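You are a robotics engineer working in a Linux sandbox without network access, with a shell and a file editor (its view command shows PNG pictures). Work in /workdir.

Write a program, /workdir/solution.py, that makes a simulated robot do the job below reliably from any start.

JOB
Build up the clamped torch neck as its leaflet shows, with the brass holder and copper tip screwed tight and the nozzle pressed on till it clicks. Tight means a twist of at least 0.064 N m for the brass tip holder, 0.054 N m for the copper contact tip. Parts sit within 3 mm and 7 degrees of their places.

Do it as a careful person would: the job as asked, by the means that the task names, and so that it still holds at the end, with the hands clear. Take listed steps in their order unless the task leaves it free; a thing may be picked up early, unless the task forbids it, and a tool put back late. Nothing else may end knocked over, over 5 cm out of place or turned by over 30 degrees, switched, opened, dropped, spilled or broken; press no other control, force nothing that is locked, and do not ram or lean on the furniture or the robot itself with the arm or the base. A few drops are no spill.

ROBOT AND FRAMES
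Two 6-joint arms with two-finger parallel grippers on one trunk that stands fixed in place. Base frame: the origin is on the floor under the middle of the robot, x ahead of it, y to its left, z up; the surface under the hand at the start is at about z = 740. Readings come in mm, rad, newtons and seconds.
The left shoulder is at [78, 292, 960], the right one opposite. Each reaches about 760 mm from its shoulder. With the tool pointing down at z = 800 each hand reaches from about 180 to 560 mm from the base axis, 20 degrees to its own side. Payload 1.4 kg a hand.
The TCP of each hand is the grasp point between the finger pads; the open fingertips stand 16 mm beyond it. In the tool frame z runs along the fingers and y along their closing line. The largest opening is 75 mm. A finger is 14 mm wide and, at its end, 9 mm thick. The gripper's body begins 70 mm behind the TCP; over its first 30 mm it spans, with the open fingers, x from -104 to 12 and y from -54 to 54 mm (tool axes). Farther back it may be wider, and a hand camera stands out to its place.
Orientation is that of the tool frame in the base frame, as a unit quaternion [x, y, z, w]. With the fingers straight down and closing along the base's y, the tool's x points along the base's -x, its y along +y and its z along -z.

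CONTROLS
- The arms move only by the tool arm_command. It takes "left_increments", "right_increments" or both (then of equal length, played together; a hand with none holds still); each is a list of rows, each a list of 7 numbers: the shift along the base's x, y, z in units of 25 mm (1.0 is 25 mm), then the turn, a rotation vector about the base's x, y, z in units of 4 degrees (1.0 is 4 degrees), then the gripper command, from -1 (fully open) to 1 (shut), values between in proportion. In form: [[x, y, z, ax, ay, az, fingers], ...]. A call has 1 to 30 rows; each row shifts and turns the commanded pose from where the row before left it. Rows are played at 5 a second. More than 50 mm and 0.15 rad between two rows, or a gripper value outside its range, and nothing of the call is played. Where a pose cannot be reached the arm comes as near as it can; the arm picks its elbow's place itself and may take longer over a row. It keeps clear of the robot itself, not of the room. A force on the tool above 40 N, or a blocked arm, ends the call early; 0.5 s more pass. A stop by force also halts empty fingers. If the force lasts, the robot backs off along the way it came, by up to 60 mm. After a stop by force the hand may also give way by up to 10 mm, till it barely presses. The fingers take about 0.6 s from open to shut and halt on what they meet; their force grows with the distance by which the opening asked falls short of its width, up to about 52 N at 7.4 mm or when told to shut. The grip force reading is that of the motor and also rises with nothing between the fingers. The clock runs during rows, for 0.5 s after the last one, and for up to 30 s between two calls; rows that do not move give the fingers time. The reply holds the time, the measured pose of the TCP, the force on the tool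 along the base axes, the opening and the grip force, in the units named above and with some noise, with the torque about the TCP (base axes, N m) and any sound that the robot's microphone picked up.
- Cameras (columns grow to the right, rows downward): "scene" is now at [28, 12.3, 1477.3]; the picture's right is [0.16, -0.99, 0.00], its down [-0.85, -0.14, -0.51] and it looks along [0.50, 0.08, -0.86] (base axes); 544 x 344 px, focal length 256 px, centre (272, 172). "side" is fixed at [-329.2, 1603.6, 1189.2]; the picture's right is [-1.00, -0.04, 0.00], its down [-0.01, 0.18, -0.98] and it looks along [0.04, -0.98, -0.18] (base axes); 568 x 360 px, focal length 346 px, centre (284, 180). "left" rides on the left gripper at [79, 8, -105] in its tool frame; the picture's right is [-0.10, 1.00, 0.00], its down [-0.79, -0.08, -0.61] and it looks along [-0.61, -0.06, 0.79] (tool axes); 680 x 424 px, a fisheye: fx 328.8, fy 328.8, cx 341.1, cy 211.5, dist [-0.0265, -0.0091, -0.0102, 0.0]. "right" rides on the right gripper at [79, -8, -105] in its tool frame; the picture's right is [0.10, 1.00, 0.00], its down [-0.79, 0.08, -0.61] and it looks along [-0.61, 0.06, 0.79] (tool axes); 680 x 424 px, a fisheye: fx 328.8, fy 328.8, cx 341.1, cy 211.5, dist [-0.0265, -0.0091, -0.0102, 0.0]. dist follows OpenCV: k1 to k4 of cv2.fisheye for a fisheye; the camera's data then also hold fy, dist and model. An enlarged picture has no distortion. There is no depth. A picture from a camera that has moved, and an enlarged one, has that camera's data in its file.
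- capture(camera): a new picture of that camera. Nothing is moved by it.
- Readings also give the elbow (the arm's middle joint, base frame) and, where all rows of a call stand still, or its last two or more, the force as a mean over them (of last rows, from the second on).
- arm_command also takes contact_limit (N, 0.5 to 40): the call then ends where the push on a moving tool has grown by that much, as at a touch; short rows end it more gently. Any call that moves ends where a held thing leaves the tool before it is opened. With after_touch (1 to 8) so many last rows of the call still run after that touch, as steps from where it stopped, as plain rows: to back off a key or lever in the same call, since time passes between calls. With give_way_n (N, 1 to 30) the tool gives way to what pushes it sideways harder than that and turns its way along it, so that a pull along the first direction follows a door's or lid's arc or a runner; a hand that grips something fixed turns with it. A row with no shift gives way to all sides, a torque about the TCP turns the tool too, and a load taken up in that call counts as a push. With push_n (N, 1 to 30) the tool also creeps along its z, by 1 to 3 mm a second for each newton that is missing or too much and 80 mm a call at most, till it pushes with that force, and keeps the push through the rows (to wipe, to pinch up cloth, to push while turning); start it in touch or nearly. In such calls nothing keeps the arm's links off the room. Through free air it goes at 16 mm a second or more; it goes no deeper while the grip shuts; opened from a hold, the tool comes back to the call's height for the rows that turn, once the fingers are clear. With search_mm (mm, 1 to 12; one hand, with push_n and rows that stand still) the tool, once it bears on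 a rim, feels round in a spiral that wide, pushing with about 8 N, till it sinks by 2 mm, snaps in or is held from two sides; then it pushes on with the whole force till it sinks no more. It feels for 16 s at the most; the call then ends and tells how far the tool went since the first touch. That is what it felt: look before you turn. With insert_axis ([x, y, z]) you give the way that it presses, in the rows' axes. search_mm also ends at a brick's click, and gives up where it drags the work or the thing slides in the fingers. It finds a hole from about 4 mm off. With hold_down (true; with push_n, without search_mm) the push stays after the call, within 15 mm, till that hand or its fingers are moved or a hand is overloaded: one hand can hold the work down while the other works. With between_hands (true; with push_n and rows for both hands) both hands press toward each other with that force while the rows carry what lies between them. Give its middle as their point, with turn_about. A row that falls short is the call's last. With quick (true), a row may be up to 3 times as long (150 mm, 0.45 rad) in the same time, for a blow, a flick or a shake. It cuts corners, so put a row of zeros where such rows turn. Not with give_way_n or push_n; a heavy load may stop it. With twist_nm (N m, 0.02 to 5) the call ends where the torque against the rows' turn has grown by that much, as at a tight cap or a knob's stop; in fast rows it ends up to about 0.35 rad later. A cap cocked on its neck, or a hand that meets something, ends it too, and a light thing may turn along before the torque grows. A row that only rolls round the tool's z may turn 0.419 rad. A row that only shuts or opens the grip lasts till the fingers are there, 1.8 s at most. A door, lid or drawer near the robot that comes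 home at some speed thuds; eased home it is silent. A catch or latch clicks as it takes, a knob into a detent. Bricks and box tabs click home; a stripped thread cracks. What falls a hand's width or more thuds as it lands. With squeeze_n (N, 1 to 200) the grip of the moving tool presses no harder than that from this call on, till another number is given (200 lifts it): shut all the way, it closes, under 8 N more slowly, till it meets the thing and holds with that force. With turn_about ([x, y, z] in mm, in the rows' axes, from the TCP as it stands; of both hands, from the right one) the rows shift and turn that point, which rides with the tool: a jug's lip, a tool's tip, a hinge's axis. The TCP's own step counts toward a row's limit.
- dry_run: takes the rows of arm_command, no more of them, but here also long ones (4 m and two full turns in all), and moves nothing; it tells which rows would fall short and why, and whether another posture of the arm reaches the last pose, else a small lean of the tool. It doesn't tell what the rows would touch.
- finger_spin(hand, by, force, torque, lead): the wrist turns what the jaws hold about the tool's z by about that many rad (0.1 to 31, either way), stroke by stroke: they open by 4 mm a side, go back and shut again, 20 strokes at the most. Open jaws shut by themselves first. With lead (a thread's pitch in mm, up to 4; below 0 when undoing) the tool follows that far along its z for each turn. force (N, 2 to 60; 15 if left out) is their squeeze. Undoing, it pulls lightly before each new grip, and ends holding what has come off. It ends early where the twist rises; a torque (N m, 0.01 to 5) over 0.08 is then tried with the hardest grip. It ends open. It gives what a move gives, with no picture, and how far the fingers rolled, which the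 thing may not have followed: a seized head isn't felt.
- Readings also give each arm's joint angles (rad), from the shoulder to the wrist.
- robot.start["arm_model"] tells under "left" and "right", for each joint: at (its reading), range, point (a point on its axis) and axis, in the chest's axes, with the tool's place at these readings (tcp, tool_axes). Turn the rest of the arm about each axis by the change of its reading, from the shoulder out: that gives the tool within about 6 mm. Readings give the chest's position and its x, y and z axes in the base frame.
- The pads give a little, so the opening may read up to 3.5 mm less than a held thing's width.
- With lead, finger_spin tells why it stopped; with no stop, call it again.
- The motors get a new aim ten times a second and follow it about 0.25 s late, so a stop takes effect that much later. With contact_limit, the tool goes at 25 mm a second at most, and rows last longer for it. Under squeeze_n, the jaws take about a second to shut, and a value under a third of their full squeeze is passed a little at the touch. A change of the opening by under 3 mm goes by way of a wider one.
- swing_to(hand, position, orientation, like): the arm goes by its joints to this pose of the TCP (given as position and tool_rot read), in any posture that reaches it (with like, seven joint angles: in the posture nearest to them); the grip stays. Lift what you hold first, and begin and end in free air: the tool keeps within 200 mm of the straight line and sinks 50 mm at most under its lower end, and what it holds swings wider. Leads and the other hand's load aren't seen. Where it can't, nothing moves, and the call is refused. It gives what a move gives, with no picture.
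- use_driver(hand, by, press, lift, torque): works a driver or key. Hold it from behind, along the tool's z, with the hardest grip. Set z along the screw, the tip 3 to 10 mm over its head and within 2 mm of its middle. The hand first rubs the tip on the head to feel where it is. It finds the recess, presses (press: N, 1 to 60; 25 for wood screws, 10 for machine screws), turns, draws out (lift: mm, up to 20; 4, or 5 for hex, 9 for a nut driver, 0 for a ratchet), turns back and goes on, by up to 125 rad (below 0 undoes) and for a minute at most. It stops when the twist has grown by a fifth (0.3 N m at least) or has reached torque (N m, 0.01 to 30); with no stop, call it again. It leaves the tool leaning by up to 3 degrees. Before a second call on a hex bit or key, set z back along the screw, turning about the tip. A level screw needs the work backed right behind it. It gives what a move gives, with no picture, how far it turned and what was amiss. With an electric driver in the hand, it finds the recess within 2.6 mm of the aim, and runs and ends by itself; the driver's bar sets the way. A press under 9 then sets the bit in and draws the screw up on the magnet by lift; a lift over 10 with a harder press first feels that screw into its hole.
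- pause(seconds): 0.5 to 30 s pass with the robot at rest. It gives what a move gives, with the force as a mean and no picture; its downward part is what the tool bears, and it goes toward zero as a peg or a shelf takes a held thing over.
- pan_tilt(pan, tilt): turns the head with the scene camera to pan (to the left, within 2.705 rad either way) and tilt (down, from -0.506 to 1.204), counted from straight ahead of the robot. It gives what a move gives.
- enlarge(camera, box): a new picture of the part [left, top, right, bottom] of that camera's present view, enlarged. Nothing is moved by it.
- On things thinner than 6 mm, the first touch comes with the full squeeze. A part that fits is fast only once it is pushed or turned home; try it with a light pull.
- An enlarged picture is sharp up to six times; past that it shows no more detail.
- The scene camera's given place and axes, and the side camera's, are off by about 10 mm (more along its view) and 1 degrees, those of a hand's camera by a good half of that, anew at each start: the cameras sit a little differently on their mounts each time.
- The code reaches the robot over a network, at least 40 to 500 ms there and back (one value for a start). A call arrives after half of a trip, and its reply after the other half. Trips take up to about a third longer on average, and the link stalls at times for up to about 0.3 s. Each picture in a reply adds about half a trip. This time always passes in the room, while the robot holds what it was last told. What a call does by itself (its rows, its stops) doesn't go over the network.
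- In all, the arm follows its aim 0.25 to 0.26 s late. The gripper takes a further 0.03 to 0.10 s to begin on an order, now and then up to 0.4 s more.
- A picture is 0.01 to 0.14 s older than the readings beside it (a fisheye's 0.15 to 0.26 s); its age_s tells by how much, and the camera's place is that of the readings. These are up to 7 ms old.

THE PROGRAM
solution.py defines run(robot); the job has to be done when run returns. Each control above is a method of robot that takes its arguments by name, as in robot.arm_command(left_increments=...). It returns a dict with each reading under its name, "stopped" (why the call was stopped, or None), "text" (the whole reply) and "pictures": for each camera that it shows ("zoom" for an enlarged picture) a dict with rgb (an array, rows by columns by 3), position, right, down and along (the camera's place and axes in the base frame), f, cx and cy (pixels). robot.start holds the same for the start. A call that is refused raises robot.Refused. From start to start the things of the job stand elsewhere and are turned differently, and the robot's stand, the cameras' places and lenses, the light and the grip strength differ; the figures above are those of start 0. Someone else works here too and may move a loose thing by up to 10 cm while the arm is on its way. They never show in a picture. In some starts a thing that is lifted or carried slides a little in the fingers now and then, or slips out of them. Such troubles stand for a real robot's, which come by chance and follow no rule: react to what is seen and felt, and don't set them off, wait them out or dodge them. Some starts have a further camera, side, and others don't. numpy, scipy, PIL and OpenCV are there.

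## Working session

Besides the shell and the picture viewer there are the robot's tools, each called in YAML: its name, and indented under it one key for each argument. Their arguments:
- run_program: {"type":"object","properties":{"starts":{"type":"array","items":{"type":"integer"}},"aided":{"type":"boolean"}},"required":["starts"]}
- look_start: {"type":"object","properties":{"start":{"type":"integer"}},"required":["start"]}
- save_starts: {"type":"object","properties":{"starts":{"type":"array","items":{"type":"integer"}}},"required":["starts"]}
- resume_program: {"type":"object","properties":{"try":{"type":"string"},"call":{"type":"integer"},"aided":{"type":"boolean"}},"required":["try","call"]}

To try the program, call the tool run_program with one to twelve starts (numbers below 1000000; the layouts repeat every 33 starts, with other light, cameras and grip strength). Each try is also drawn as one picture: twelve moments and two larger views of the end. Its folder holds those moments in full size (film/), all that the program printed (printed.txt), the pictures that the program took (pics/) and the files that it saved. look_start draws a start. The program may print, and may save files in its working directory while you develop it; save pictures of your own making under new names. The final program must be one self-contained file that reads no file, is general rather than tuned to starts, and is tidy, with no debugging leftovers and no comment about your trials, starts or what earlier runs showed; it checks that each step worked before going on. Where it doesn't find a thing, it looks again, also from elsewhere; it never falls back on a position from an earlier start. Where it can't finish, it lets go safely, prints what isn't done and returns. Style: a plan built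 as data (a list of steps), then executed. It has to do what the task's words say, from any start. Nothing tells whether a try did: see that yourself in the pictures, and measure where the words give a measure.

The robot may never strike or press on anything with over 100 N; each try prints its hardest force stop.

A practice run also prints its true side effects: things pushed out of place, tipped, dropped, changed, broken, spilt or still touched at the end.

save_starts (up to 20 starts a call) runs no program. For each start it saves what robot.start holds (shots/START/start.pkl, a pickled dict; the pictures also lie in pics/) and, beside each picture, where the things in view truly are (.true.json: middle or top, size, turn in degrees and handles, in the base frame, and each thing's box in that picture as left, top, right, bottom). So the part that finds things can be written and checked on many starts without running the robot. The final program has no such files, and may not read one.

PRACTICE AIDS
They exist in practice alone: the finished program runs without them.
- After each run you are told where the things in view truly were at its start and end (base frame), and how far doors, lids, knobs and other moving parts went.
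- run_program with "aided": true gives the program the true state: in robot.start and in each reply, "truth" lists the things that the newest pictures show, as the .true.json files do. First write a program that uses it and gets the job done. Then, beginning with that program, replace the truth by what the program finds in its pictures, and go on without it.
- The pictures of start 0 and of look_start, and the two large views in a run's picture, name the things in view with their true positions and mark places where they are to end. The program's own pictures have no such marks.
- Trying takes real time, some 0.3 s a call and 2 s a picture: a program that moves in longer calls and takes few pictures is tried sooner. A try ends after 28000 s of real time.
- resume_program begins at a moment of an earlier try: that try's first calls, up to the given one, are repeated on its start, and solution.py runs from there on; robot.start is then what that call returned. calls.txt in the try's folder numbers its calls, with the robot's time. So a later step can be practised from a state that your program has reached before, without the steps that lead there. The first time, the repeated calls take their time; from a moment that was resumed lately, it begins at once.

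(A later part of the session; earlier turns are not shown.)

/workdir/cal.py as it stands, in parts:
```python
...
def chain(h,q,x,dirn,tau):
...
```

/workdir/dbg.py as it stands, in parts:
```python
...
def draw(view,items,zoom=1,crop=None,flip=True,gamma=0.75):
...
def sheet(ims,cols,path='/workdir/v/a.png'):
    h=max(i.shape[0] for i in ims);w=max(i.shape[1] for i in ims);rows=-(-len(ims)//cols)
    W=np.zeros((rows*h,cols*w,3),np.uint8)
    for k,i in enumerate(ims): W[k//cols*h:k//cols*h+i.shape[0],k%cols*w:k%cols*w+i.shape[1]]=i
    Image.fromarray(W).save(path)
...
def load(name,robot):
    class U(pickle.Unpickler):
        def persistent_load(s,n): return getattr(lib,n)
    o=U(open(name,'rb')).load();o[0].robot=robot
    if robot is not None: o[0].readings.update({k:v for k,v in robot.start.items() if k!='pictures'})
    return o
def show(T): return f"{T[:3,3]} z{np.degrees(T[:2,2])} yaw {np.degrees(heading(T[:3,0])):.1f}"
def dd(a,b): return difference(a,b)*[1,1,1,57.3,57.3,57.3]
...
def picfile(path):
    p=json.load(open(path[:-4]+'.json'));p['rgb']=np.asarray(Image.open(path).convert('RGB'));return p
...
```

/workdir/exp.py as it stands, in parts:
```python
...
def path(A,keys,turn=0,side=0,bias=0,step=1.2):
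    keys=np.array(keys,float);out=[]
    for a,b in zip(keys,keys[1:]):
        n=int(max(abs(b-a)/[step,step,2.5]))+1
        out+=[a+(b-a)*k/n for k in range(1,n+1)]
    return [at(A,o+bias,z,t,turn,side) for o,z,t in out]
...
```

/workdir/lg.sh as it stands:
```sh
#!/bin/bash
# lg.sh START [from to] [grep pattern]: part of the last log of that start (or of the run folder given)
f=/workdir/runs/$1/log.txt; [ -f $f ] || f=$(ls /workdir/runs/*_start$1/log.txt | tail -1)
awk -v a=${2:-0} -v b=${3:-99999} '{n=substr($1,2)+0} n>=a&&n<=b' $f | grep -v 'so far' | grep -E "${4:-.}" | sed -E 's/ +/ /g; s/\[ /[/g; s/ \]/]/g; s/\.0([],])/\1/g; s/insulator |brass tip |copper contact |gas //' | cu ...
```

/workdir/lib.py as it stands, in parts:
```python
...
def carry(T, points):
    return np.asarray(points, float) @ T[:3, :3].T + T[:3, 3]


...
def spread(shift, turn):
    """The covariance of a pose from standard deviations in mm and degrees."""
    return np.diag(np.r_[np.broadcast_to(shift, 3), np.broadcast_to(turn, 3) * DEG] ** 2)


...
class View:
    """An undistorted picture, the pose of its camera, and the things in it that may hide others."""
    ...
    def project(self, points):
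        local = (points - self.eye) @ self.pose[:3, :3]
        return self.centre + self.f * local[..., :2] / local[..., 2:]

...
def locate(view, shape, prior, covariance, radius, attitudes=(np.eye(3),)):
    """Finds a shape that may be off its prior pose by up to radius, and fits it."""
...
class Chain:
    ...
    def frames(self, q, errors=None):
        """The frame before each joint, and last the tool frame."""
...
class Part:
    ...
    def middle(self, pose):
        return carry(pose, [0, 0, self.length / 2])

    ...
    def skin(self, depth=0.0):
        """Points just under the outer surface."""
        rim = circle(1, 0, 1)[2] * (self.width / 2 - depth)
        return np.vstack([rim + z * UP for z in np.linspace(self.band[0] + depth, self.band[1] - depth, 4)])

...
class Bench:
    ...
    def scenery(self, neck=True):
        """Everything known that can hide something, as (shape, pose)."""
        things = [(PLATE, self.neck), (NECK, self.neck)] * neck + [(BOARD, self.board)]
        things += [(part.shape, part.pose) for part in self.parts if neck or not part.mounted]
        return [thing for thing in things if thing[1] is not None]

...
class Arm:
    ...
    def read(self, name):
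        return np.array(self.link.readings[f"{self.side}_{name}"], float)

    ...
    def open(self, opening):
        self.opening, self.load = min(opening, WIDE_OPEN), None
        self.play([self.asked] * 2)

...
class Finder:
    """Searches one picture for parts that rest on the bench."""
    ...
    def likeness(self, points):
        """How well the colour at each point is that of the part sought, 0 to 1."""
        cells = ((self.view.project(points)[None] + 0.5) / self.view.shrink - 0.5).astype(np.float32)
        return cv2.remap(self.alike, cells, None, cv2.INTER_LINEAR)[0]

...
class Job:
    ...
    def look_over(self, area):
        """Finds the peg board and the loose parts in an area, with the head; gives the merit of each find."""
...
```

run_program:
  starts: [34,35,38,43,48,45,51,39,41,49,46,47]
  aided: true

```text
start 34: the program ran to its end; ended at 755 s after 516 calls; force stops 0; side effects: none; picture: runs/044_start34/film.png
truly, at the start (base frame, mm): insulator ring middle [404.0, 42.0, 758.0], turned -78.0 degrees; gas diffuser middle [493.0, 102.0, 752.0], turned -126.0 degrees; brass tip holder middle [356.0, 111.0, 753.0], turned 148.0 degrees; copper contact tip middle [354.0, -200.0, 757.0], turned -112.0 degrees; conical nozzle middle [385.0, 270.0, 778.0], turned 110.0 degrees; yellow control lead middle [407.0, -270.0, 745.0]; black power lead middle [408.0, -405.0, 746.0]; yellow plug middle [523.0, -300.0, 749.0], turned -90.0 degrees; yellow plug middle [523.0, -240.0, 749.0], turned -90.0 degrees; black plug middle [523.0, -375.0, 751.0], turned -90.0 degrees; black plug middle [523.0, -435.0, 751.0], turned -90.0 degrees; red plug middle [523.0, -510.0, 748.0], turned -90.0 degrees; blue peg board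 middle [427.0, 70.0, 753.0], turned -88.0 degrees
truly, at the end (base frame, mm): insulator ring middle [557.0, 75.0, 861.0], turned -102.0 degrees; gas diffuser middle [556.0, 76.0, 895.0], turned -152.0 degrees; brass tip holder middle [556.0, 75.0, 896.0], turned -174.0 degrees; copper contact tip middle [556.0, 75.0, 918.0], turned -30.0 degrees; conical nozzle middle [556.0, 75.0, 905.0], turned 129.0 degrees
The copper contact tip resists a twist of 0.134 N m.
ALL DONE real 829 s, 516 calls

start 35: the program ran to its end; ended at 774 s after 516 calls; force stops 0; side effects: none; picture: runs/044_start35/film.png
truly, at the start (base frame, mm): insulator ring middle [322.0, 7.0, 746.0], turned 49.0 degrees; gas diffuser middle [448.0, -128.0, 752.0], turned -61.0 degrees; brass tip holder middle [483.0, -89.0, 753.0], turned -92.0 degrees; copper contact tip middle [322.0, 208.0, 757.0], turned 84.0 degrees; conical nozzle middle [470.0, 28.0, 778.0], turned 122.0 degrees; blue peg board middle [404.0, 39.0, 753.0], turned -90.0 degrees; yellow control lead middle [407.0, -270.0, 745.0]; yellow plug middle [523.0, -240.0, 749.0], turned -90.0 degrees; yellow plug middle [523.0, -300.0, 749.0], turned -90.0 degrees; black power lead middle [408.0, -405.0, 746.0]; black plug middle [523.0, -375.0, 751.0], turned -90.0 degrees
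truly, at the end (base frame, mm): insulator ring middle [556.0, 75.0, 861.0], turned 114.0 degrees; gas diffuser middle [556.0, 75.0, 895.0], turned -86.0 degrees; copper contact tip middle [556.0, 75.0, 918.0], turned 15.0 degrees; conical nozzle middle [556.0, 75.0, 905.0], turned 171.0 degrees
The copper contact tip resists a twist of 0.201 N m.
ALL DONE real 867 s, 516 calls

start 38: the program ran to its end; ended at 799 s after 520 calls; force stops 0; side effects: none; picture: runs/044_start38/film.png
truly, at the start (base frame, mm): insulator ring middle [492.0, 225.0, 746.0], turned -125.0 degrees; gas diffuser middle [492.0, 44.0, 752.0], turned 151.0 degrees; brass tip holder middle [462.0, 100.0, 753.0], turned -180.0 degrees; copper contact tip middle [441.0, -86.0, 757.0], turned 150.0 degrees; conical nozzle middle [319.0, 116.0, 778.0], turned 14.0 degrees; blue peg board middle [406.0, 155.0, 753.0], turned -90.0 degrees; yellow control lead middle [407.0, -170.0, 745.0]; yellow plug middle [523.0, -140.0, 749.0], turned -90.0 degrees; black power lead middle [408.0, -305.0, 746.0]; yellow plug middle [523.0, -200.0, 749.0], turned -90.0 degrees; black plug middle [523.0, -275.0, 751.0], turned -90.0 degrees
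truly, at the end (base frame, mm): insulator ring middle [556.0, 174.0, 861.0], turned -139.0 degrees; brass tip holder middle [556.0, 175.0, 896.0], turned -105.0 degrees; copper contact tip middle [556.0, 175.0, 918.0], turned 136.0 degrees; conical nozzle middle [555.0, 175.0, 905.0], turned 90.0 degrees
The copper contact tip resists a twist of 0.151 N m.
ALL DONE real 850 s, 520 calls

start 43: the program ran to its end; ended at 867 s after 540 calls; force stops 0; side effects: none; picture: runs/044_start43/film.png
truly, at the start (base frame, mm): insulator ring middle [384.0, 208.0, 746.0], turned 117.0 degrees; gas diffuser middle [427.0, -144.0, 752.0], turned 61.0 degrees; brass tip holder middle [446.0, 76.0, 753.0], turned -21.0 degrees; copper contact tip middle [283.0, -128.0, 757.0], turned -67.0 degrees; conical nozzle middle [362.0, -200.0, 778.0], turned 62.0 degrees; black power lead middle [358.0, -455.0, 746.0]; yellow control lead middle [357.0, -320.0, 745.0]; black plug middle [473.0, -485.0, 751.0], turned -90.0 degrees; black plug middle [473.0, -425.0, 751.0], turned -90.0 degrees; red plug middle [473.0, -560.0, 748.0], turned -90.0 degrees; yellow plug middle [473.0, -350.0, 749.0], turned -90.0 degrees; yellow plug middle [473.0, -290.0, 749.0], turned -90.0 degrees
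truly, at the end (base frame, mm): insulator ring middle [507.0, 24.0, 861.0], turned 170.0 degrees; gas diffuser middle [506.0, 25.0, 895.0], turned 123.0 degrees; brass tip holder middle [506.0, 25.0, 896.0], turned -62.0 degrees; copper contact tip middle [506.0, 25.0, 918.0], turned 34.0 degrees; conical nozzle middle [506.0, 25.0, 905.0], turned 60.0 degrees
Trouble: the insulator ring is not where it was.
The copper contact tip resists a twist of 0.156 N m.
ALL DONE real 889 s, 540 calls

start 48: the program ran to its end; ended at 842 s after 524 calls; force stops 0; side effects: none; picture: runs/044_start48/film.png
truly, at the start (base frame, mm): insulator ring middle [273.0, -4.0, 746.0], turned 17.0 degrees; gas diffuser middle [443.0, 19.0, 752.0], turned -135.0 degrees; brass tip holder middle [343.0, 18.0, 765.0], turned 85.0 degrees; copper contact tip middle [492.0, 142.0, 757.0], turned -119.0 degrees; conical nozzle middle [409.0, 127.0, 778.0], turned 17.0 degrees; blue peg board middle [346.0, 60.0, 753.0], turned -87.0 degrees; yellow control lead middle [357.0, -270.0, 745.0]; yellow plug middle [473.0, -240.0, 749.0], turned -90.0 degrees; yellow plug middle [473.0, -300.0, 749.0], turned -90.0 degrees; leaflet middle [675.0, 62.0, 873.0], turned -83.0 degrees; black power lead middle [358.0, -405.0, 746.0]
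truly, at the end (base frame, mm): insulator ring middle [507.0, 75.0, 861.0], turned 78.0 degrees; gas diffuser middle [506.0, 75.0, 895.0], turned -160.0 degrees; brass tip holder middle [506.0, 75.0, 896.0], turned 123.0 degrees; copper contact tip middle [506.0, 75.0, 918.0], turned -56.0 degrees; conical nozzle middle [506.0, 76.0, 905.0], turned 20.0 degrees
The copper contact tip resists a twist of 0.209 N m.
ALL DONE real 850 s, 524 calls

start 45: the program ran to its end; ended at 903 s after 479 calls; force stops 0; side effects: none; picture: runs/044_start45/film.png
truly, at the start (base frame, mm): insulator ring middle [578.0, 41.0, 746.0], turned -51.0 degrees; gas diffuser middle [465.0, -35.0, 752.0], turned -115.0 degrees; brass tip holder middle [336.0, -61.0, 746.0], turned -132.0 degrees; copper contact tip middle [418.0, 0.0, 757.0], turned -154.0 degrees; conical nozzle middle [313.0, 69.0, 778.0], turned -87.0 degrees; yellow plug middle [271.0, -257.0, 749.0], turned -135.0 degrees; blue peg board middle [375.0, 37.0, 753.0], turned -136.0 degrees; yellow control lead middle [168.0, -196.0, 745.0]; yellow plug middle [229.0, -299.0, 749.0], turned -135.0 degrees; black plug middle [176.0, -352.0, 751.0], turned -135.0 degrees; leaflet middle [617.0, -199.0, 873.0], turned -140.0 degrees
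truly, at the end (base frame, mm): insulator ring middle [517.0, -58.0, 861.0], turned -23.0 degrees; gas diffuser middle [465.0, -35.0, 752.0], turned -115.0 degrees; brass tip holder middle [481.0, 24.0, 746.0], turned -44.0 degrees; copper contact tip middle [418.0, 0.0, 757.0], turned -154.0 degrees; conical nozzle middle [313.0, 69.0, 778.0], turned -87.0 degrees
Trouble: no grip has been found for the brass tip holder.
Trouble: there is no clear way for the right arm.
Trouble: there is no clear way for the right arm.
Trouble: there is no clear way for the right arm.
Trouble: there is no clear way for the right arm.
Trouble: there is no clear way for the right arm.
Trouble: there is no clear way for the right arm.
Trouble: there is no clear way for the right arm.
NOT DONE set the brass tip holder on the stud

start 51: the program ran to its end; ended at 805 s after 527 calls; force stops 0; side effects: none; picture: runs/044_start51/film.png
truly, at the start (base frame, mm): insulator ring middle [345.0, 268.0, 746.0], turned 146.0 degrees; gas diffuser middle [283.0, -74.0, 752.0], turned -110.0 degrees; brass tip holder middle [341.0, -14.0, 746.0], turned -123.0 degrees; copper contact tip middle [464.0, 254.0, 757.0], turned 114.0 degrees; conical nozzle middle [450.0, 165.0, 778.0], turned 77.0 degrees; black plug middle [473.0, -325.0, 751.0], turned -90.0 degrees; black power lead middle [358.0, -355.0, 746.0]; yellow plug middle [473.0, -250.0, 749.0], turned -90.0 degrees; yellow control lead middle [357.0, -220.0, 745.0]; black plug middle [473.0, -385.0, 751.0], turned -90.0 degrees; yellow plug middle [473.0, -190.0, 749.0], turned -90.0 degrees; red plug middle [473.0, -460.0, 748.0], turned -90.0 degrees; blue peg board middle [383.0, 14.0, 753.0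], turned -89.0 degrees
truly, at the end (base frame, mm): insulator ring middle [507.0, 125.0, 861.0], turned 82.0 degrees; gas diffuser middle [506.0, 125.0, 895.0], turned -22.0 degrees; brass tip holder middle [506.0, 125.0, 896.0], turned 161.0 degrees; copper contact tip middle [506.0, 125.0, 918.0], turned 93.0 degrees; conical nozzle middle [506.0, 125.0, 905.0], turned 114.0 degrees
The copper contact tip resists a twist of 0.145 N m.
ALL DONE real 890 s, 527 calls

start 39: the program ran to its end; ended at 1041 s after 575 calls; force stops 0; side effects: none; picture: runs/044_start39/film.png
truly, at the start (base frame, mm): insulator ring middle [357.0, -151.0, 754.0], turned -169.0 degrees; gas diffuser middle [309.0, 69.0, 752.0], turned -8.0 degrees; brass tip holder middle [424.0, 60.0, 753.0], turned -175.0 degrees; copper contact tip middle [339.0, -254.0, 757.0], turned 88.0 degrees; conical nozzle middle [284.0, 152.0, 778.0], turned -40.0 degrees; blue peg board middle [368.0, 16.0, 753.0], turned -92.0 degrees; yellow control lead middle [357.0, -320.0, 745.0]; yellow plug middle [473.0, -290.0, 749.0], turned -90.0 degrees; yellow plug middle [473.0, -350.0, 749.0], turned -90.0 degrees; black power lead middle [358.0, -455.0, 746.0]; black plug middle [473.0, -425.0, 751.0], turned -90.0 degrees
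truly, at the end (base frame, mm): insulator ring middle [507.0, 25.0, 861.0], turned -69.0 degrees; gas diffuser middle [506.0, 25.0, 895.0], turned -33.0 degrees; brass tip holder middle [506.0, 25.0, 896.0], turned -175.0 degrees; copper contact tip middle [506.0, 25.0, 918.0], turned 132.0 degrees; conical nozzle middle [505.0, 25.0, 905.0], turned 15.0 degrees
The copper contact tip resists a twist of 0.114 N m.
ALL DONE real 1000 s, 575 calls

start 41: the program ran to its end; ended at 1191 s after 582 calls; force stops 0; side effects: none; picture: runs/044_start41/film.png
truly, at the start (base frame, mm): insulator ring middle [401.0, 63.0, 753.0], turned 15.0 degrees; gas diffuser middle [371.0, 44.0, 750.0], turned -130.0 degrees; brass tip holder middle [563.0, 71.0, 753.0], turned -97.0 degrees; copper contact tip middle [291.0, -100.0, 757.0], turned 93.0 degrees; conical nozzle middle [373.0, 113.0, 778.0], turned 114.0 degrees; yellow control lead middle [168.0, -196.0, 745.0]; yellow plug middle [271.0, -257.0, 749.0], turned -135.0 degrees; blue peg board middle [453.0, 71.0, 753.0], turned -128.0 degrees; yellow plug middle [229.0, -299.0, 749.0], turned -135.0 degrees; black plug middle [176.0, -352.0, 751.0], turned -135.0 degrees; black power lead middle [73.0, -292.0, 746.0]; black plug middle [133.0, -395.0, 751.0], turned -135.0 degrees; leaflet middle [647.0, -212.0, 873.0], turned -116.0 degrees
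truly, at the end (base frame, mm): insulator ring middle [517.0, -58.0, 861.0], turned 128.0 degrees; gas diffuser middle [371.0, 44.0, 750.0], turned -130.0 degrees; brass tip holder middle [517.0, -57.0, 896.0], turned -67.0 degrees; copper contact tip middle [291.0, -100.0, 757.0], turned 93.0 degrees; conical nozzle middle [373.0, 113.0, 778.0], turned 114.0 degrees
Trouble: the gas diffuser is not where it was.
Trouble: there is no clear way for the right arm.
Trouble: there is no clear way for the right arm.
Trouble: there is no clear way for the right arm.
Trouble: there is no clear way for the right arm.
Trouble: there is no clear way for the right arm.
Trouble: there is no clear way for the right arm.
Trouble: there is no clear way for the right arm.
NOT DONE slide the gas diffuser over the holder

start 49: the program ran to its end; ended at 816 s after 550 calls; force stops 0; side effects: none; picture: runs/044_start49/film.png
truly, at the start (base frame, mm): insulator ring middle [262.0, 278.0, 746.0], turned 15.0 degrees; gas diffuser middle [332.0, 432.0, 752.0], turned 55.0 degrees; brass tip holder middle [389.0, 335.0, 753.0], turned -73.0 degrees; copper contact tip middle [192.0, 368.0, 757.0], turned -77.0 degrees; conical nozzle middle [361.0, 288.0, 790.0], turned 16.0 degrees; blue peg board middle [319.0, 326.0, 753.0], turned -45.0 degrees; black power lead middle [645.0, 2.0, 746.0]; yellow control lead middle [549.0, 97.0, 745.0]
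truly, at the end (base frame, mm): insulator ring middle [410.0, 446.0, 861.0], turned 143.0 degrees; gas diffuser middle [411.0, 446.0, 895.0], turned -34.0 degrees; brass tip holder middle [411.0, 446.0, 896.0], turned -8.0 degrees; copper contact tip middle [411.0, 446.0, 918.0], turned -25.0 degrees; conical nozzle middle [411.0, 446.0, 905.0], turned 85.0 degrees
The copper contact tip resists a twist of 0.158 N m.
ALL DONE real 899 s, 550 calls

start 46: the program ran to its end; ended at 768 s after 529 calls; force stops 0; side effects: none; picture: runs/044_start46/film.png
truly, at the start (base frame, mm): insulator ring middle [260.0, -447.0, 746.0], turned 162.0 degrees; gas diffuser middle [388.0, -110.0, 752.0], turned -142.0 degrees; brass tip holder middle [525.0, -177.0, 753.0], turned -5.0 degrees; copper contact tip middle [523.0, -245.0, 757.0], turned -134.0 degrees; conical nozzle middle [362.0, -331.0, 778.0], turned 110.0 degrees; yellow plug middle [236.0, -505.0, 749.0], turned -135.0 degrees; yellow plug middle [193.0, -547.0, 749.0], turned -135.0 degrees; yellow control lead middle [132.0, -443.0, 745.0]; black plug middle [140.0, -600.0, 751.0], turned -135.0 degrees; blue peg board middle [361.0, -213.0, 753.0], turned -135.0 degrees; leaflet middle [619.0, -490.0, 873.0], turned -136.0 degrees; black plug middle [98.0, -642.0, 751.0], turned -135.0 degrees; black power lead middle [37.0, -539.0, 746.0]; red plug middle [45.0, -695.0, 748.0], turned -135.0 degrees
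truly, at the end (base frame, mm): insulator ring middle [482.0, -305.0, 861.0], turned -106.0 degrees; gas diffuser middle [482.0, -304.0, 895.0], turned -144.0 degrees; brass tip holder middle [482.0, -305.0, 896.0], turned -31.0 degrees; copper contact tip middle [482.0, -305.0, 918.0], turned -62.0 degrees; conical nozzle middle [481.0, -305.0, 905.0], turned -176.0 degrees
The copper contact tip resists a twist of 0.100 N m.
ALL DONE real 833 s, 529 calls

start 47: the program ran to its end; ended at 1029 s after 596 calls; force stops 0; side effects: none; picture: runs/044_start47/film.png
truly, at the start (base frame, mm): insulator ring middle [575.0, 217.0, 746.0], turned 26.0 degrees; gas diffuser middle [311.0, -51.0, 752.0], turned 0.0 degrees; brass tip holder middle [498.0, -65.0, 753.0], turned 174.0 degrees; copper contact tip middle [494.0, 187.0, 757.0], turned 40.0 degrees; conical nozzle middle [379.0, 82.0, 778.0], turned 75.0 degrees; yellow control lead middle [238.0, -196.0, 745.0]; yellow plug middle [342.0, -257.0, 749.0], turned -135.0 degrees; yellow plug middle [299.0, -299.0, 749.0], turned -135.0 degrees; blue peg board middle [467.0, 35.0, 753.0], turned -135.0 degrees; black power lead middle [143.0, -292.0, 746.0]; black plug middle [246.0, -352.0, 751.0], turned -135.0 degrees; black plug middle [204.0, -395.0, 751.0], turned -135.0 degrees
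truly, at the end (base frame, mm): insulator ring middle [588.0, -57.0, 861.0], turned 9.0 degrees; gas diffuser middle [588.0, -57.0, 895.0], turned -91.0 degrees; brass tip holder middle [588.0, -57.0, 896.0], turned 175.0 degrees; copper contact tip middle [588.0, -57.0, 918.0], turned 3.0 degrees; conical nozzle middle [588.0, -57.0, 905.0], turned 81.0 degrees
The copper contact tip resists a twist of 0.130 N m.
ALL DONE real 988 s, 596 calls
```

```bash
cd /workdir; W=200 ./lg.sh 044_start45 0 9999 'plan|Trouble|holder|!!|travel|wrench|DONE' | tail -42; echo; W=200 ./lg.sh 044_start41 0 9999 | grep -B12 -A22 'not where it was' | grep -v merit | head -50
```

```text
[345 622s] Trouble: there is no clear way for the right arm.
[350 637s] travel r [-0.01 0.01 0.89 1.5 1.57 0.] shift [-0.05 0.31 0.04]
[369 637s] merit holder 0.63
[369 637s] found holder (array([463.15, 10.86, 746.]), 90) ([481, 24, 746], -44, 90, [737, 755])
[371 674s] travel r [0.48 0.24 1.94 0.3 1.57 0.] shift [-0.05 0.31 0.04]
[374 675s] see holder loose [-14.34 -3.93 2.57 -3.86 6.53 3.29] 0.57 306 | rel [-14.34 -3.93 5.57] gap 75.1 ([481, 24, 746], -44, 90, [737, 755])
[375 675s] see holder loose [-14.22 -3.91 -2.2 -4. 6.61 3.23] 0.58 306 | rel [-14.22 -3.91 5.65] gap 75.1 ([481, 24, 746], -44, 90, [737, 755])
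[377 684s] travel r [0.25 0.41 1.67 0.58 1.07 -0.71] shift [-0.1 0.02 0.43]
[380 686s] see holder loose [8.57 1.79 -13.83 -10.07 7.62 -12.21] 0.60 226 | rel [8.57 1.79 -10.83] gap 75.1 ([481, 24, 746], -44, 90, [737, 755])
[381 686s] see holder loose [4.53 -6.17 11.12 0.17 0.47 -3.68] 0.30 306 | rel [4.53 -6.17 18.97] gap 75.1 ([481, 24, 746], -44, 90, [737, 755])
[383 698s] travel r [-0.01 -0.01 0.93 1.48 1.56 -0.01] shift [0.23 -0.26 0.19]
[385 706s] travel r [0.35 0.29 2. 1.07 1.57 0.01] shift [0.23 -0.26 0.19]
[387 707s] merit holder 0.52
[387 707s] Trouble: there is no clear way for the right arm.
[392 722s] travel r [0. 0. 0.89 1.5 1.57 0.] shift [0.23 -0.26 0.19]
[411 722s] merit holder 0.63
[411 722s] found holder (array([463.16, 10.86, 745.99]), 90) ([481, 24, 746], -44, 90, [737, 755])
[413 760s] travel r [0.48 0.24 1.94 0.3 1.57 0.01] shift [0.23 -0.26 0.19]
[416 762s] see holder loose [0.88 1.28 -0.88 -0.02 0.11 18.17] 0.41 306 | rel [0.88 1.28 2.12] gap 75.1 ([481, 24, 746], -44, 90, [737, 755])
[417 762s] see holder loose [-1.08 5.64 -5.42 -5.43 7.08 -8.46] 0.56 285 | rel [-1.08 5.64 2.43] gap 75.1 ([481, 24, 746], -44, 90, [737, 755])
[419 771s] travel r [0.25 0.42 1.66 0.59 1.07 -0.71] shift [0.27 0.23 0.38]
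[422 772s] see holder loose [8.11 -3.83 -5.35 -0.16 0.16 -28.26] 0.32 239 | rel [8.11 -3.83 -2.35] gap 75.1 ([481, 24, 746], -44, 90, [737, 755])
[423 772s] see holder loose [5.6 -6.37 13.01 -3.82 3.45 -4.97] 0.50 306 | rel [5.6 -6.37 20.86] gap 75.1 ([481, 24, 746], -44, 90, [737, 755])
[426 785s] travel r [-0. 0. 0.9 1.5 1.57 -0.] shift [0.07 0.09 0.08]
[429 795s] travel r [0.35 0.28 2.01 1.06 1.56 0.] shift [0.07 0.09 0.08]
[431 796s] merit holder 0.49
[431 796s] Trouble: there is no clear way for the right arm.
[436 810s] travel r [0. 0.01 0.89 1.51 1.57 0.] shift [0.07 0.09 0.08]
[455 810s] merit holder 0.63
[455 810s] found holder (array([463.14, 10.86, 746.]), 90) ([481, 24, 746], -44, 90, [737, 755])
[457 852s] travel r [0.48 0.23 1.94 0.29 1.57 0.] shift [0.07 0.09 0.08]
[460 854s] see holder loose [-1.65 -1.8 0.09 0.22 -0.01 17.56] 0.43 306 | rel [-1.65 -1.8 3.09] gap 75.1 ([481, 24, 746], -44, 90, [737, 755])
[461 854s] see holder loose [-2.57 -2.42 -4.07 -2.69 6.56 17.72] 0.55 306 | rel [-2.57 -2.42 3.78] gap 75.1 ([481, 24, 746], -44, 90, [737, 755])
[463 864s] travel r [0.26 0.41 1.67 0.58 1.09 -0.7] shift [0.16 0.13 0.32]
[466 865s] see holder loose [-3.96 -0.37 -16.17 -7.21 12.17 27.55] 0.64 196 | rel [-3.96 -0.37 -13.17] gap 75.1 ([481, 24, 746], -44, 90, [737, 755])
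[467 865s] see holder loose [9.75 -13.17 -2.9 -6.91 4.96 8.22] 0.58 306 | rel [9.75 -13.17 4.95] gap 75.1 ([481, 24, 746], -44, 90, [737, 755])
[469 877s] travel r [-0.01 -0. 0.91 1.49 1.56 -0.01] shift [-0.05 -0.08 -0.12]
[472 888s] travel r [0.35 0.28 2. 1.07 1.57 0.] shift [-0.05 -0.08 -0.12]
[474 889s] merit holder 0.39
[474 889s] Trouble: there is no clear way for the right arm.
[474 889s] NOT DONE set the holder on the stud
[479 903s] travel r [-0.01 0. 0.9 1.5 1.57 -0.] shift [-0.05 -0.08 -0.12]

[295 539s] stroke 22..-38 [0.03 0.1 0.03 0.05] False [26.4 11.4 11.4 11.4 11.4] miss [0.99 -0.65 0.64]
[302 550s] stroke 22..-38 [0.08 0.1 0.03 0.06] False [25.5 11.6 11.6 11.6 11.6] miss [1.51 -1.15 0.34]
[308 560s] stroke 22..-23 [0.07 0.12 0.23] True [25.5 11.5 11.5 12.4] miss [0.36 -0.55 -0.2]
[310 562s] neck r [-0.41 1.43 0.37 -0.09 -0.06 -0.08] 0.88 271
[311 562s] see holder on [-1.11 -0.2 -0.79 -0.1 -0.18 -26.89] 0.89 306 | rel [-1.11 -0.2 0.55] gap 25.3 ([517, -57, 896], -67, 0, [883, 909])
[316 571s] stroke -5..-14 [0.13] True [25.3 12.1] miss [0.45 -0.47 0.92]
[318 573s] neck r [0.43 -0.07 -0.02 -0.07 -0.27 0.03] 0.91 273
[319 573s] see holder on [-0.93 -0.4 0.24 -0.07 -0.45 -0.4] 0.77 306 | rel [-0.93 -0.4 0.54] gap 25.9 ([517, -57, 896], -67, 0, [883, 909])
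[321 578s] STEP 5 real 713
[321 578s] plan diffuser r c7 l68 lo4 o14 p14 [377.1 47.29 764.58] z[-5.54 4.94] yaw 133.7 None
[323 586s] travel r [0.67 0.93 1.2 1.04 1.43 1.5] shift [0. 0. 0.]
[325 587s] see diffuser loose [-1.36 -1.57 -0.84 4.62 5.79 5.95] 0.56 307 | rel [-154.71 106.48 -135.52] gap 33.6 ([371, 44, 750], -130, 90, [736, 764])
[325 587s] Trouble: the diffuser is not where it was.
[329 600s] travel r [-0.01 0.01 0.89 1.51 1.56 -0.] shift [0. 0. 0.]
[347 600s] found tip (array([295.73, -94.4 , 756.96]), 0) ([291, -100, 757], 93, 0, [740, 774])
[347 600s] found nozzle (array([377.5 , 118.84, 777.99]), 0) ([373, 113, 778], 114, 0, [740, 816])
[347 600s] found diffuser False ([371, 44, 750], -130, 90, [736, 764])
[349 644s] travel r [0.48 0.19 1.91 0.35 1.55 0.01] shift [0. 0. 0.]
[351 646s] neck r [0.06 0.01 -0.14 0.06 -0.08 -0.] 0.90 275
[352 646s] see diffuser loose [-7.87 6.7 1.41 -9.72 11.01 0.86] 0.49 181 | rel [-7.87 6.7 1.41] gap 45.8 ([371, 44, 750], -130, 90, [736, 764])
[353 646s] see diffuser loose [-1.4 0.81 0.33 -5.94 5.87 0.52] 0.48 266 | rel [-1.4 0.81 26.33] gap 45.8 ([371, 44, 750], -130, 90, [736, 764])
[355 655s] travel r [0.25 0.38 1.64 0.63 1.05 -0.7] shift [-0.08 -0.22 -0.16]
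[357 656s] neck r [-0.16 -0.37 -0.15 -0.03 0.01 0.01] 0.88 272
[358 656s] see diffuser loose [1.36 -4.64 3.05 -0.78 0.2 0.] 0.46 307 | rel [1.36 -4.64 3.05] gap 45.8 ([371, 44, 750], -130, 90, [736, 764])
[359 656s] see diffuser loose [-17.11 -3.16 14.66 -3.48 3.47 0.] 0.50 267 | rel [-17.11 -3.16 40.66] gap 45.8 ([371, 44, 750], -130, 90, [736, 764])
[361 667s] travel r [-0.01 0. 0.91 1.49 1.56 -0.01] shift [0.03 0.25 -0.13]
[364 676s] travel r [0.34 0.24 2.04 1.05 1.56 -0.] shift [0.03 0.25 -0.13]
[366 677s] Trouble: there is no clear way for the right arm.
[368 687s] Trouble: there is no clear way for the right arm.
[372 698s] travel r [-0. 0. 0.89 1.5 1.57 -0.01] shift [0.03 0.25 -0.13]
```

```bash
cd /workdir; W=200 ./lg.sh 044_start45 70 300 'plan|Trouble|holder|!!|touched|shut|found' | head -40;  python - <<'E'
from dbg import *
import glob
fs=sorted(glob.glob('runs/044_start45/ims/*.png'));fs=[f for f in fs if 75<int(f[-8:-4])<170][:14]
fs+=['runs/044_start41/ims/0325.png']
sheet([np.asarray(Image.open(f))[:300] for f in fs],4)
E
```

```text
[70 106s] shut gap 27.5 53.7 miss [1.09 0.27 -0.41] F [2.8 -0.8 0.5]
[97 143s] plan holder l c5 l90 lo9 o14 p13 [319.68 -76.06 757.74] z[0.02 -0.3] yaw 136.9 RELAY [369.54 -72.72 746.] z[40.51 40.51] yaw 177.2
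[101 161s] see holder loose [-2.07 -0.14 1.41 0.61 0.2 0.31] 0.94 257 | rel [-173.97 -11.56 -135.61] gap 27.9 ([336, -61, 746], -132, 90, [737, 755])
[101 161s] plan holder l c6 l90 lo9 o14 p13 [319.68 -76.12 757.8] z[0.07 0.08] yaw 137.2 RELAY [454.94 -2.67 746.] z[40.51 40.51] yaw 177.2
[105 171s] see holder loose [0.27 0.02 0.4 0.1 0.6 0.08] 0.97 266 | rel [-190.67 6.31 -136.6] gap 27.9 ([336, -61, 746], -132, 90, [737, 755])
[114 182s] touched [0.19 -0.02 -2.55] F [-2.7 1.8 2.]
[115 184s] shut gap 12.7 53.7 miss [-0.22 -0.59 0.43] F [2. -3.7 1.5]
[118 187s] see holder held [0.04 -0.27 2.33 0.6 -0.22 0.64] 0.87 241 | rel [-191.43 5.1 -101.54] gap 12.7 ([336, -62, 781], -132, 90, [772, 790])
[122 194s] see holder held [-0.26 0.09 -1.97 19.55 19.63 -0.57] 0.87 191 | rel [-43.94 68.89 -100.16] gap 11.2 ([484, 24, 782], -44, 90, [775, 789])
[134 209s] touched [0.35 -0.49 1.4] F [5.2 -2.5 1.2]
[136 213s] plan holder l c11 l76 lo9 o14 p14 [468.53 11.56 758.53] z[-8.37 -11.23] yaw -135.5 None
[140 218s] see holder loose [-0.12 2.05 1.74 -14.97 -15.28 0.5] 0.72 306 | rel [-44.07 70.91 -135.26] gap 27.6 ([481, 24, 746], -44, 90, [737, 755])
[140 218s] Trouble: no grip has been found for the holder.
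[164 236s] merit holder 0.63
[164 236s] found tip (array([399.43, -12.75, 757.03]), 0) ([418, 0, 757], -154, 0, [740, 774])
[164 236s] found holder (array([463.18, 10.87, 745.99]), 90) ([481, 24, 746], -44, 90, [737, 755])
[164 236s] found nozzle (array([295.84, 56.3 , 778.01]), 0) ([313, 69, 778], -87, 0, [740, 816])
[164 236s] found diffuser (array([446.93, -48.93, 752.05]), 1) ([465, -35, 752], -115, 0, [740, 764])
[201 316s] see holder loose [1.36 0.98 -0.63 -0.1 0.21 18.64] 0.37 306 | rel [1.36 0.98 2.37] gap 39.8 ([481, 24, 746], -44, 90, [737, 755])
[202 316s] see holder loose [0.32 0.45 -5.54 -2.74 6.94 18.37] 0.53 306 | rel [0.32 0.45 2.31] gap 39.8 ([481, 24, 746], -44, 90, [737, 755])
[207 327s] see holder loose [-2.33 -11.6 -9.7 -7.19 10.39 24.65] 0.55 306 | rel [-2.33 -11.6 -6.7] gap 39.8 ([481, 24, 746], -44, 90, [737, 755])
[208 327s] see holder loose [3.36 -4.35 11.85 -3.9 3.36 -5.68] 0.50 306 | rel [3.36 -4.35 19.7] gap 39.8 ([481, 24, 746], -44, 90, [737, 755])
[215 348s] merit holder 0.43
[215 348s] Trouble: there is no clear way for the right arm.
[239 365s] merit holder 0.63
[239 365s] found tip (array([399.41, -12.75, 757.03]), 0) ([418, 0, 757], -154, 0, [740, 774])
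[239 365s] found holder (array([463.17, 10.86, 745.99]), 90) ([481, 24, 746], -44, 90, [737, 755])
[239 365s] found nozzle (array([295.84, 56.29, 778.01]), 0) ([313, 69, 778], -87, 0, [740, 816])
[239 365s] found diffuser (array([446.93, -48.91, 752.04]), 0) ([465, -35, 752], -115, 0, [740, 764])
[244 405s] see holder loose [-9.31 -1.7 1.7 -6.27 6.53 -1.49] 0.58 306 | rel [-9.31 -1.7 4.7] gap 51.8 ([481, 24, 746], -44, 90, [737, 755])
[245 405s] see holder loose [2.81 1.45 -5.01 -2.61 6.52 19.11] 0.50 306 | rel [2.81 1.45 2.84] gap 51.8 ([481, 24, 746], -44, 90, [737, 755])
[250 416s] see holder loose [1.65 -10.45 -10.81 -8.88 6. 2.45] 0.52 293 | rel [1.65 -10.45 -7.81] gap 51.8 ([481, 24, 746], -44, 90, [737, 755])
[251 416s] see holder loose [3.51 -7.01 11.79 -3.88 3.31 -4.24] 0.51 306 | rel [3.51 -7.01 19.64] gap 51.8 ([481, 24, 746], -44, 90, [737, 755])
[258 438s] merit holder 0.44
[258 438s] Trouble: there is no clear way for the right arm.
[282 455s] merit holder 0.63
[282 455s] found tip (array([399.43, -12.75, 757.03]), 0) ([418, 0, 757], -154, 0, [740, 774])
[282 455s] found holder (array([463.06, 15.57, 754.02]), 26) ([481, 24, 746], -44, 90, [737, 755])
[282 455s] found nozzle (array([295.84, 56.3 , 778.01]), 0) ([313, 69, 778], -87, 0, [740, 816])
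[282 455s] found diffuser (array([446.93, -48.93, 752.06]), 1) ([465, -35, 752], -115, 0, [740, 764])
```

View /workdir/v/a.png

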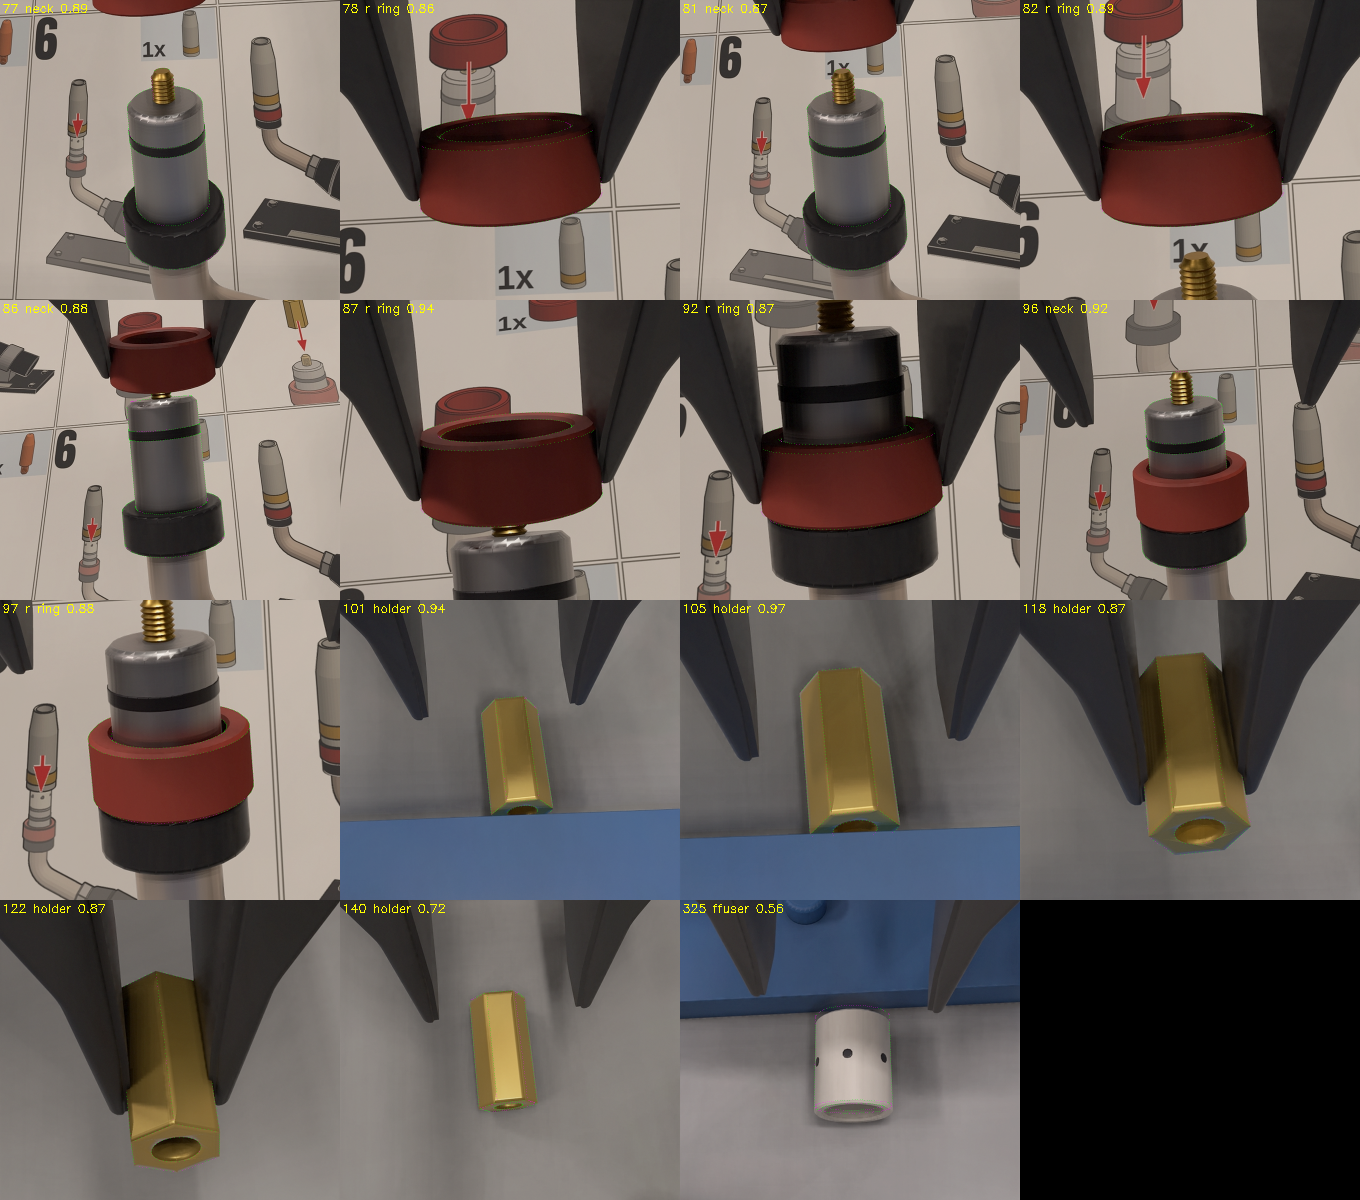

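```bash
cd /workdir; cat > st.py <<'E'
import sys,re,glob,collections
import numpy as np
S=collections.defaultdict(list);lost=[]
for d in sorted(sum((glob.glob('runs/%s_*'%a) for a in sys.argv[1:]),[])):
    prev=None
    try: L=open(d+'/log.txt').read().split('\n')
    except: continue
    for i,l in enumerate(L):
        k=re.match(r'\[(\d+) \d+s\]\s+see (.*?) (held|loose|on) \[(.*?)\] ([\d.]+) (\d+) \| rel \[(.*?)\] gap [\d.]+ (.*)',l)
        if k:
            rel=np.array(k[7].split(),float);t=eval(k[8])
            if 'not where it was' in L[i+1]: lost.append((d[5:],k[1],k[2][-6:],k[5]))
            elif k[3]!='loose' or np.hypot(*rel[:2])>25: S[k[2][-6:],k[3],'lying' if t and k[3]=='loose' and 20<t[2]<160 else ''].append(float(k[5]))
for k in sorted(S): v=np.array(S[k]);print(k,len(v),np.round(np.percentile(v,[0,5,25,50]),2))
print(lost)
E
python st.py 035 036 041 042 043 044; ./lg.sh 044_start41 0 400 'merit'
```

```text
('ct tip', 'held', '') 136 [0.76 0.81 0.87 0.9 ]
('ct tip', 'loose', '') 61 [0.82 0.87 0.93 0.96]
('ct tip', 'on', '') 74 [0.86 0.87 0.92 0.97]
('ffuser', 'held', '') 132 [0.74 0.8  0.88 0.93]
('ffuser', 'loose', '') 54 [0.75 0.78 0.86 0.9 ]
('ffuser', 'loose', 'lying') 2 [0.86 0.86 0.86 0.87]
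('ffuser', 'on', '') 26 [0.83 0.84 0.85 0.86]
('holder', 'held', '') 184 [0.66 0.74 0.84 0.88]
('holder', 'loose', '') 56 [0.73 0.78 0.86 0.9 ]
('holder', 'loose', 'lying') 31 [0.68 0.69 0.78 0.81]
('holder', 'on', '') 225 [0.76 0.8  0.86 0.89]
('nozzle', 'held', '') 120 [0.5  0.7  0.74 0.78]
('nozzle', 'loose', '') 48 [0.75 0.76 0.8  0.82]
('nozzle', 'on', '') 71 [0.71 0.72 0.77 0.8 ]
('r ring', 'held', '') 174 [0.75 0.81 0.89 0.92]
('r ring', 'loose', '') 81 [0.67 0.78 0.83 0.85]
('r ring', 'loose', 'lying') 6 [0.81 0.82 0.85 0.86]
('r ring', 'on', '') 32 [0.83 0.87 0.88 0.9 ]
[('035_start16', '262', 'ct tip', '0.03'), ('035_start16', '289', 'ct tip', '0.00'), ('035_start16', '316', 'ct tip', '0.22'), ('036_start12', '51', 'r ring', '0.49'), ('036_start14', '296', 'ffuser', '0.37'), ('036_start6', '50', 'r ring', '0.57'), ('036_start6', '341', 'ct tip', '0.35'), ('041_start14', '47', 'r ring', '0.03'), ('041_start7', '65', 'r ring', '0.28'), ('043_start5', '68', 'r ring', '0.52'), ('044_start41', '325', 'ffuser', '0.56'), ('044_start43', '65', 'r ring', '0.15')]
[14 14s] merit ring 0.81
[14 14s] merit tip 1.00
[14 14s] merit holder 0.86
[14 14s] merit nozzle 0.96
[14 14s] merit diffuser 0.68
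[347 600s] merit tip 1.00
[347 600s] merit nozzle 0.95
[347 600s] merit diffuser 0.54
[366 677s] merit diffuser 0.63
[390 698s] merit tip 1.00
[390 698s] merit nozzle 0.95
[390 698s] merit diffuser 0.55
```

```bash
cd /workdir; cat >> dbg.py <<'E'
def callpic(run,call):
    calls=[l.split() for l in open(f'/workdir/runs/{run}/calls.txt') if l[0].isdigit()]
    k=sum(c[-1] in('capture','enlarge') for c in calls if int(c[0])<=call)
    fs=[f for f in sorted(glob.glob(f'/workdir/runs/{run}/pics/*.png')) if not os.path.basename(f).startswith('000')]
    return picfile(fs[k-1])
E
cat > t16.py <<'E'
from dbg import *
link,job,n=load('runs/044_start41/step5.pkl',None);b=job.bench;part=b.parts[4];arm=job.arms[0]
p=callpic('044_start41',325);print({k:v for k,v in p.items() if k!='rgb'},p['rgb'].shape)
q=np.array([0.67,0.93,1.2,1.04,1.43,1.5]);cam=arm.chain.frames(q,arm.chain.errors)[6]@arm.mount
v=View(p,cam,b.scenery());ims=[]
pose=part.pose;print(show(pose))
for t in (1.2,5):
    f=locate(v,part.shape,pose,spread(8,[t,t,10]),16);print(f.score,dd(f.pose,pose));ims.append(draw(v,[(part.shape,f.pose)],2,(420,420)))
sheet(ims,2)
E
python t16.py
```

```text
{'position': [331.6, 83.4, 919.5], 'right': [0.6676, 0.7444, -0.0125], 'down': [0.6529, -0.5775, 0.4902], 'along': [0.3577, -0.3355, -0.8716], 'f': 1323.5, 'cx': 324.5, 'cy': 624.9, 'age_s': 0.21} (680, 680, 3)
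[368.12  56.42 748.33] z[ 38.45 -39.96] yaw -48.5
0.5083778941200991 [-3.5   2.62 11.31  0.16  0.22  5.26]
0.5093272800604386 [-3.5   2.63 11.36 -0.05  0.45  5.19]
```

View /workdir/v/a.png

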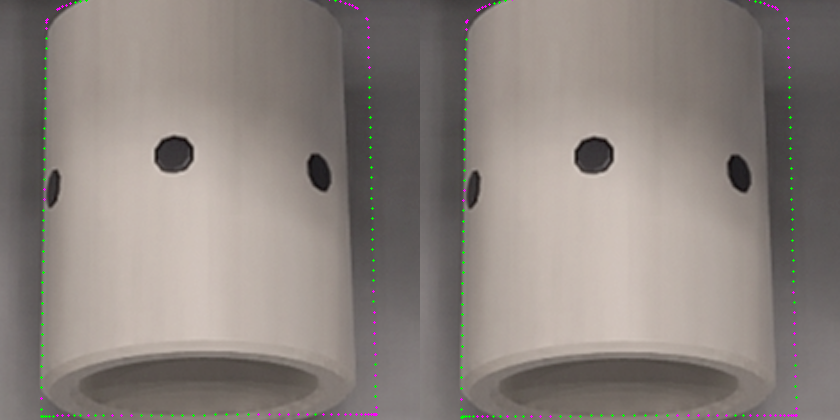

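```bash
cd /workdir; cat >> dbg.py <<'E'
def replay(job,run,first):
    """Makes the link hand out the recorded pictures from this call on."""
    n=[first-1];calls={int(l.split()[0]):l.split()[-1] for l in open(f'/workdir/runs/{run}/calls.txt') if l[0].isdigit()}
    def call(control,**k):
        n[0]+=1
        while calls[n[0]]!=control: n[0]+=1
        p=callpic(run,n[0]) if control in('capture','enlarge') else None
        return {'pictures':{'scene':p,'zoom':p},'text':'','stopped':None}
    job.link.call=call
E
cat > t17.py <<'E'
from dbg import *
link,job,n=load('runs/044_start41/step5.pkl',None);b=job.bench;part=b.parts[4]
replay(job,'044_start41',330)
ims=[];F=lib.Finder.merit
def merit(self,p,fit):
    m=F(self,p,fit)
    if p is part and np.linalg.norm(p.middle(fit.pose)[:2]-[376,49])<15:
        print('%.2f score %.2f'%(m,fit.score),fit.count,p.middle(fit.pose),fit.pose[:3,2],np.percentile(self.likeness(carry(fit.pose, p.skin(1.2))), 60))
        ims.append(draw(self.view,[(p.shape,fit.pose)],4,(300,300),False))
    return m
lib.Finder.merit=merit
part.pose=None;job.look_over(job.WIDE)
sheet(ims[:8],4)
E
python t17.py
```

```text
bash:  3564 Killed                     python t17.py
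```

View /workdir/v/a.png

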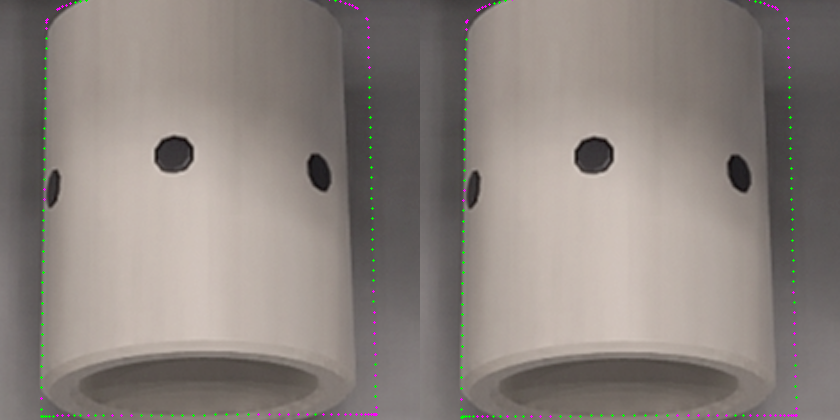

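```bash
cd /workdir; cat >> dbg.py <<'E'
def near(view,shape,pose,half=38,zoom=4):
    c=np.round(view.project(carry(pose,[0,0,10]))).astype(int);x0,y0=np.maximum(c-half,0)
    v=View({'rgb':np.ascontiguousarray(view.rgb[y0:y0+2*half,x0:x0+2*half]),'f':view.f,'cx':view.centre[0]+.5-x0,'cy':view.centre[1]+.5-y0},view.pose,view.blockers)
    return draw(v,[(shape,pose)],zoom,None,False)
E
sed -i 's/draw(self.view,\[(p.shape,fit.pose)\],4,(300,300),False)/near(self.view,p.shape,fit.pose)/' t17.py; python t17.py
```

```text
0.71 score 0.71 306 [375.28  49.61 749.95] [-0.73  0.68 -0.  ] 0.99079645
0.71 score 0.71 307 [375.26  49.58 749.96] [-0.74  0.68 -0.  ] 0.99065024
0.66 score 0.66 308 [375.24  49.51 749.98] [-0.75  0.66  0.  ] 0.9904589
0.78 score 0.78 270 [376.96  49.15 751.85] [ 0.68 -0.69  0.25] 0.98895955
0.67 score 0.67 195 [375.73  47.92 751.97] [ 0.66 -0.7   0.28] 0.98941493
0.67 score 0.67 301 [372.22  47.34 753.27] [0.61 0.71 0.35] 0.9880944
```

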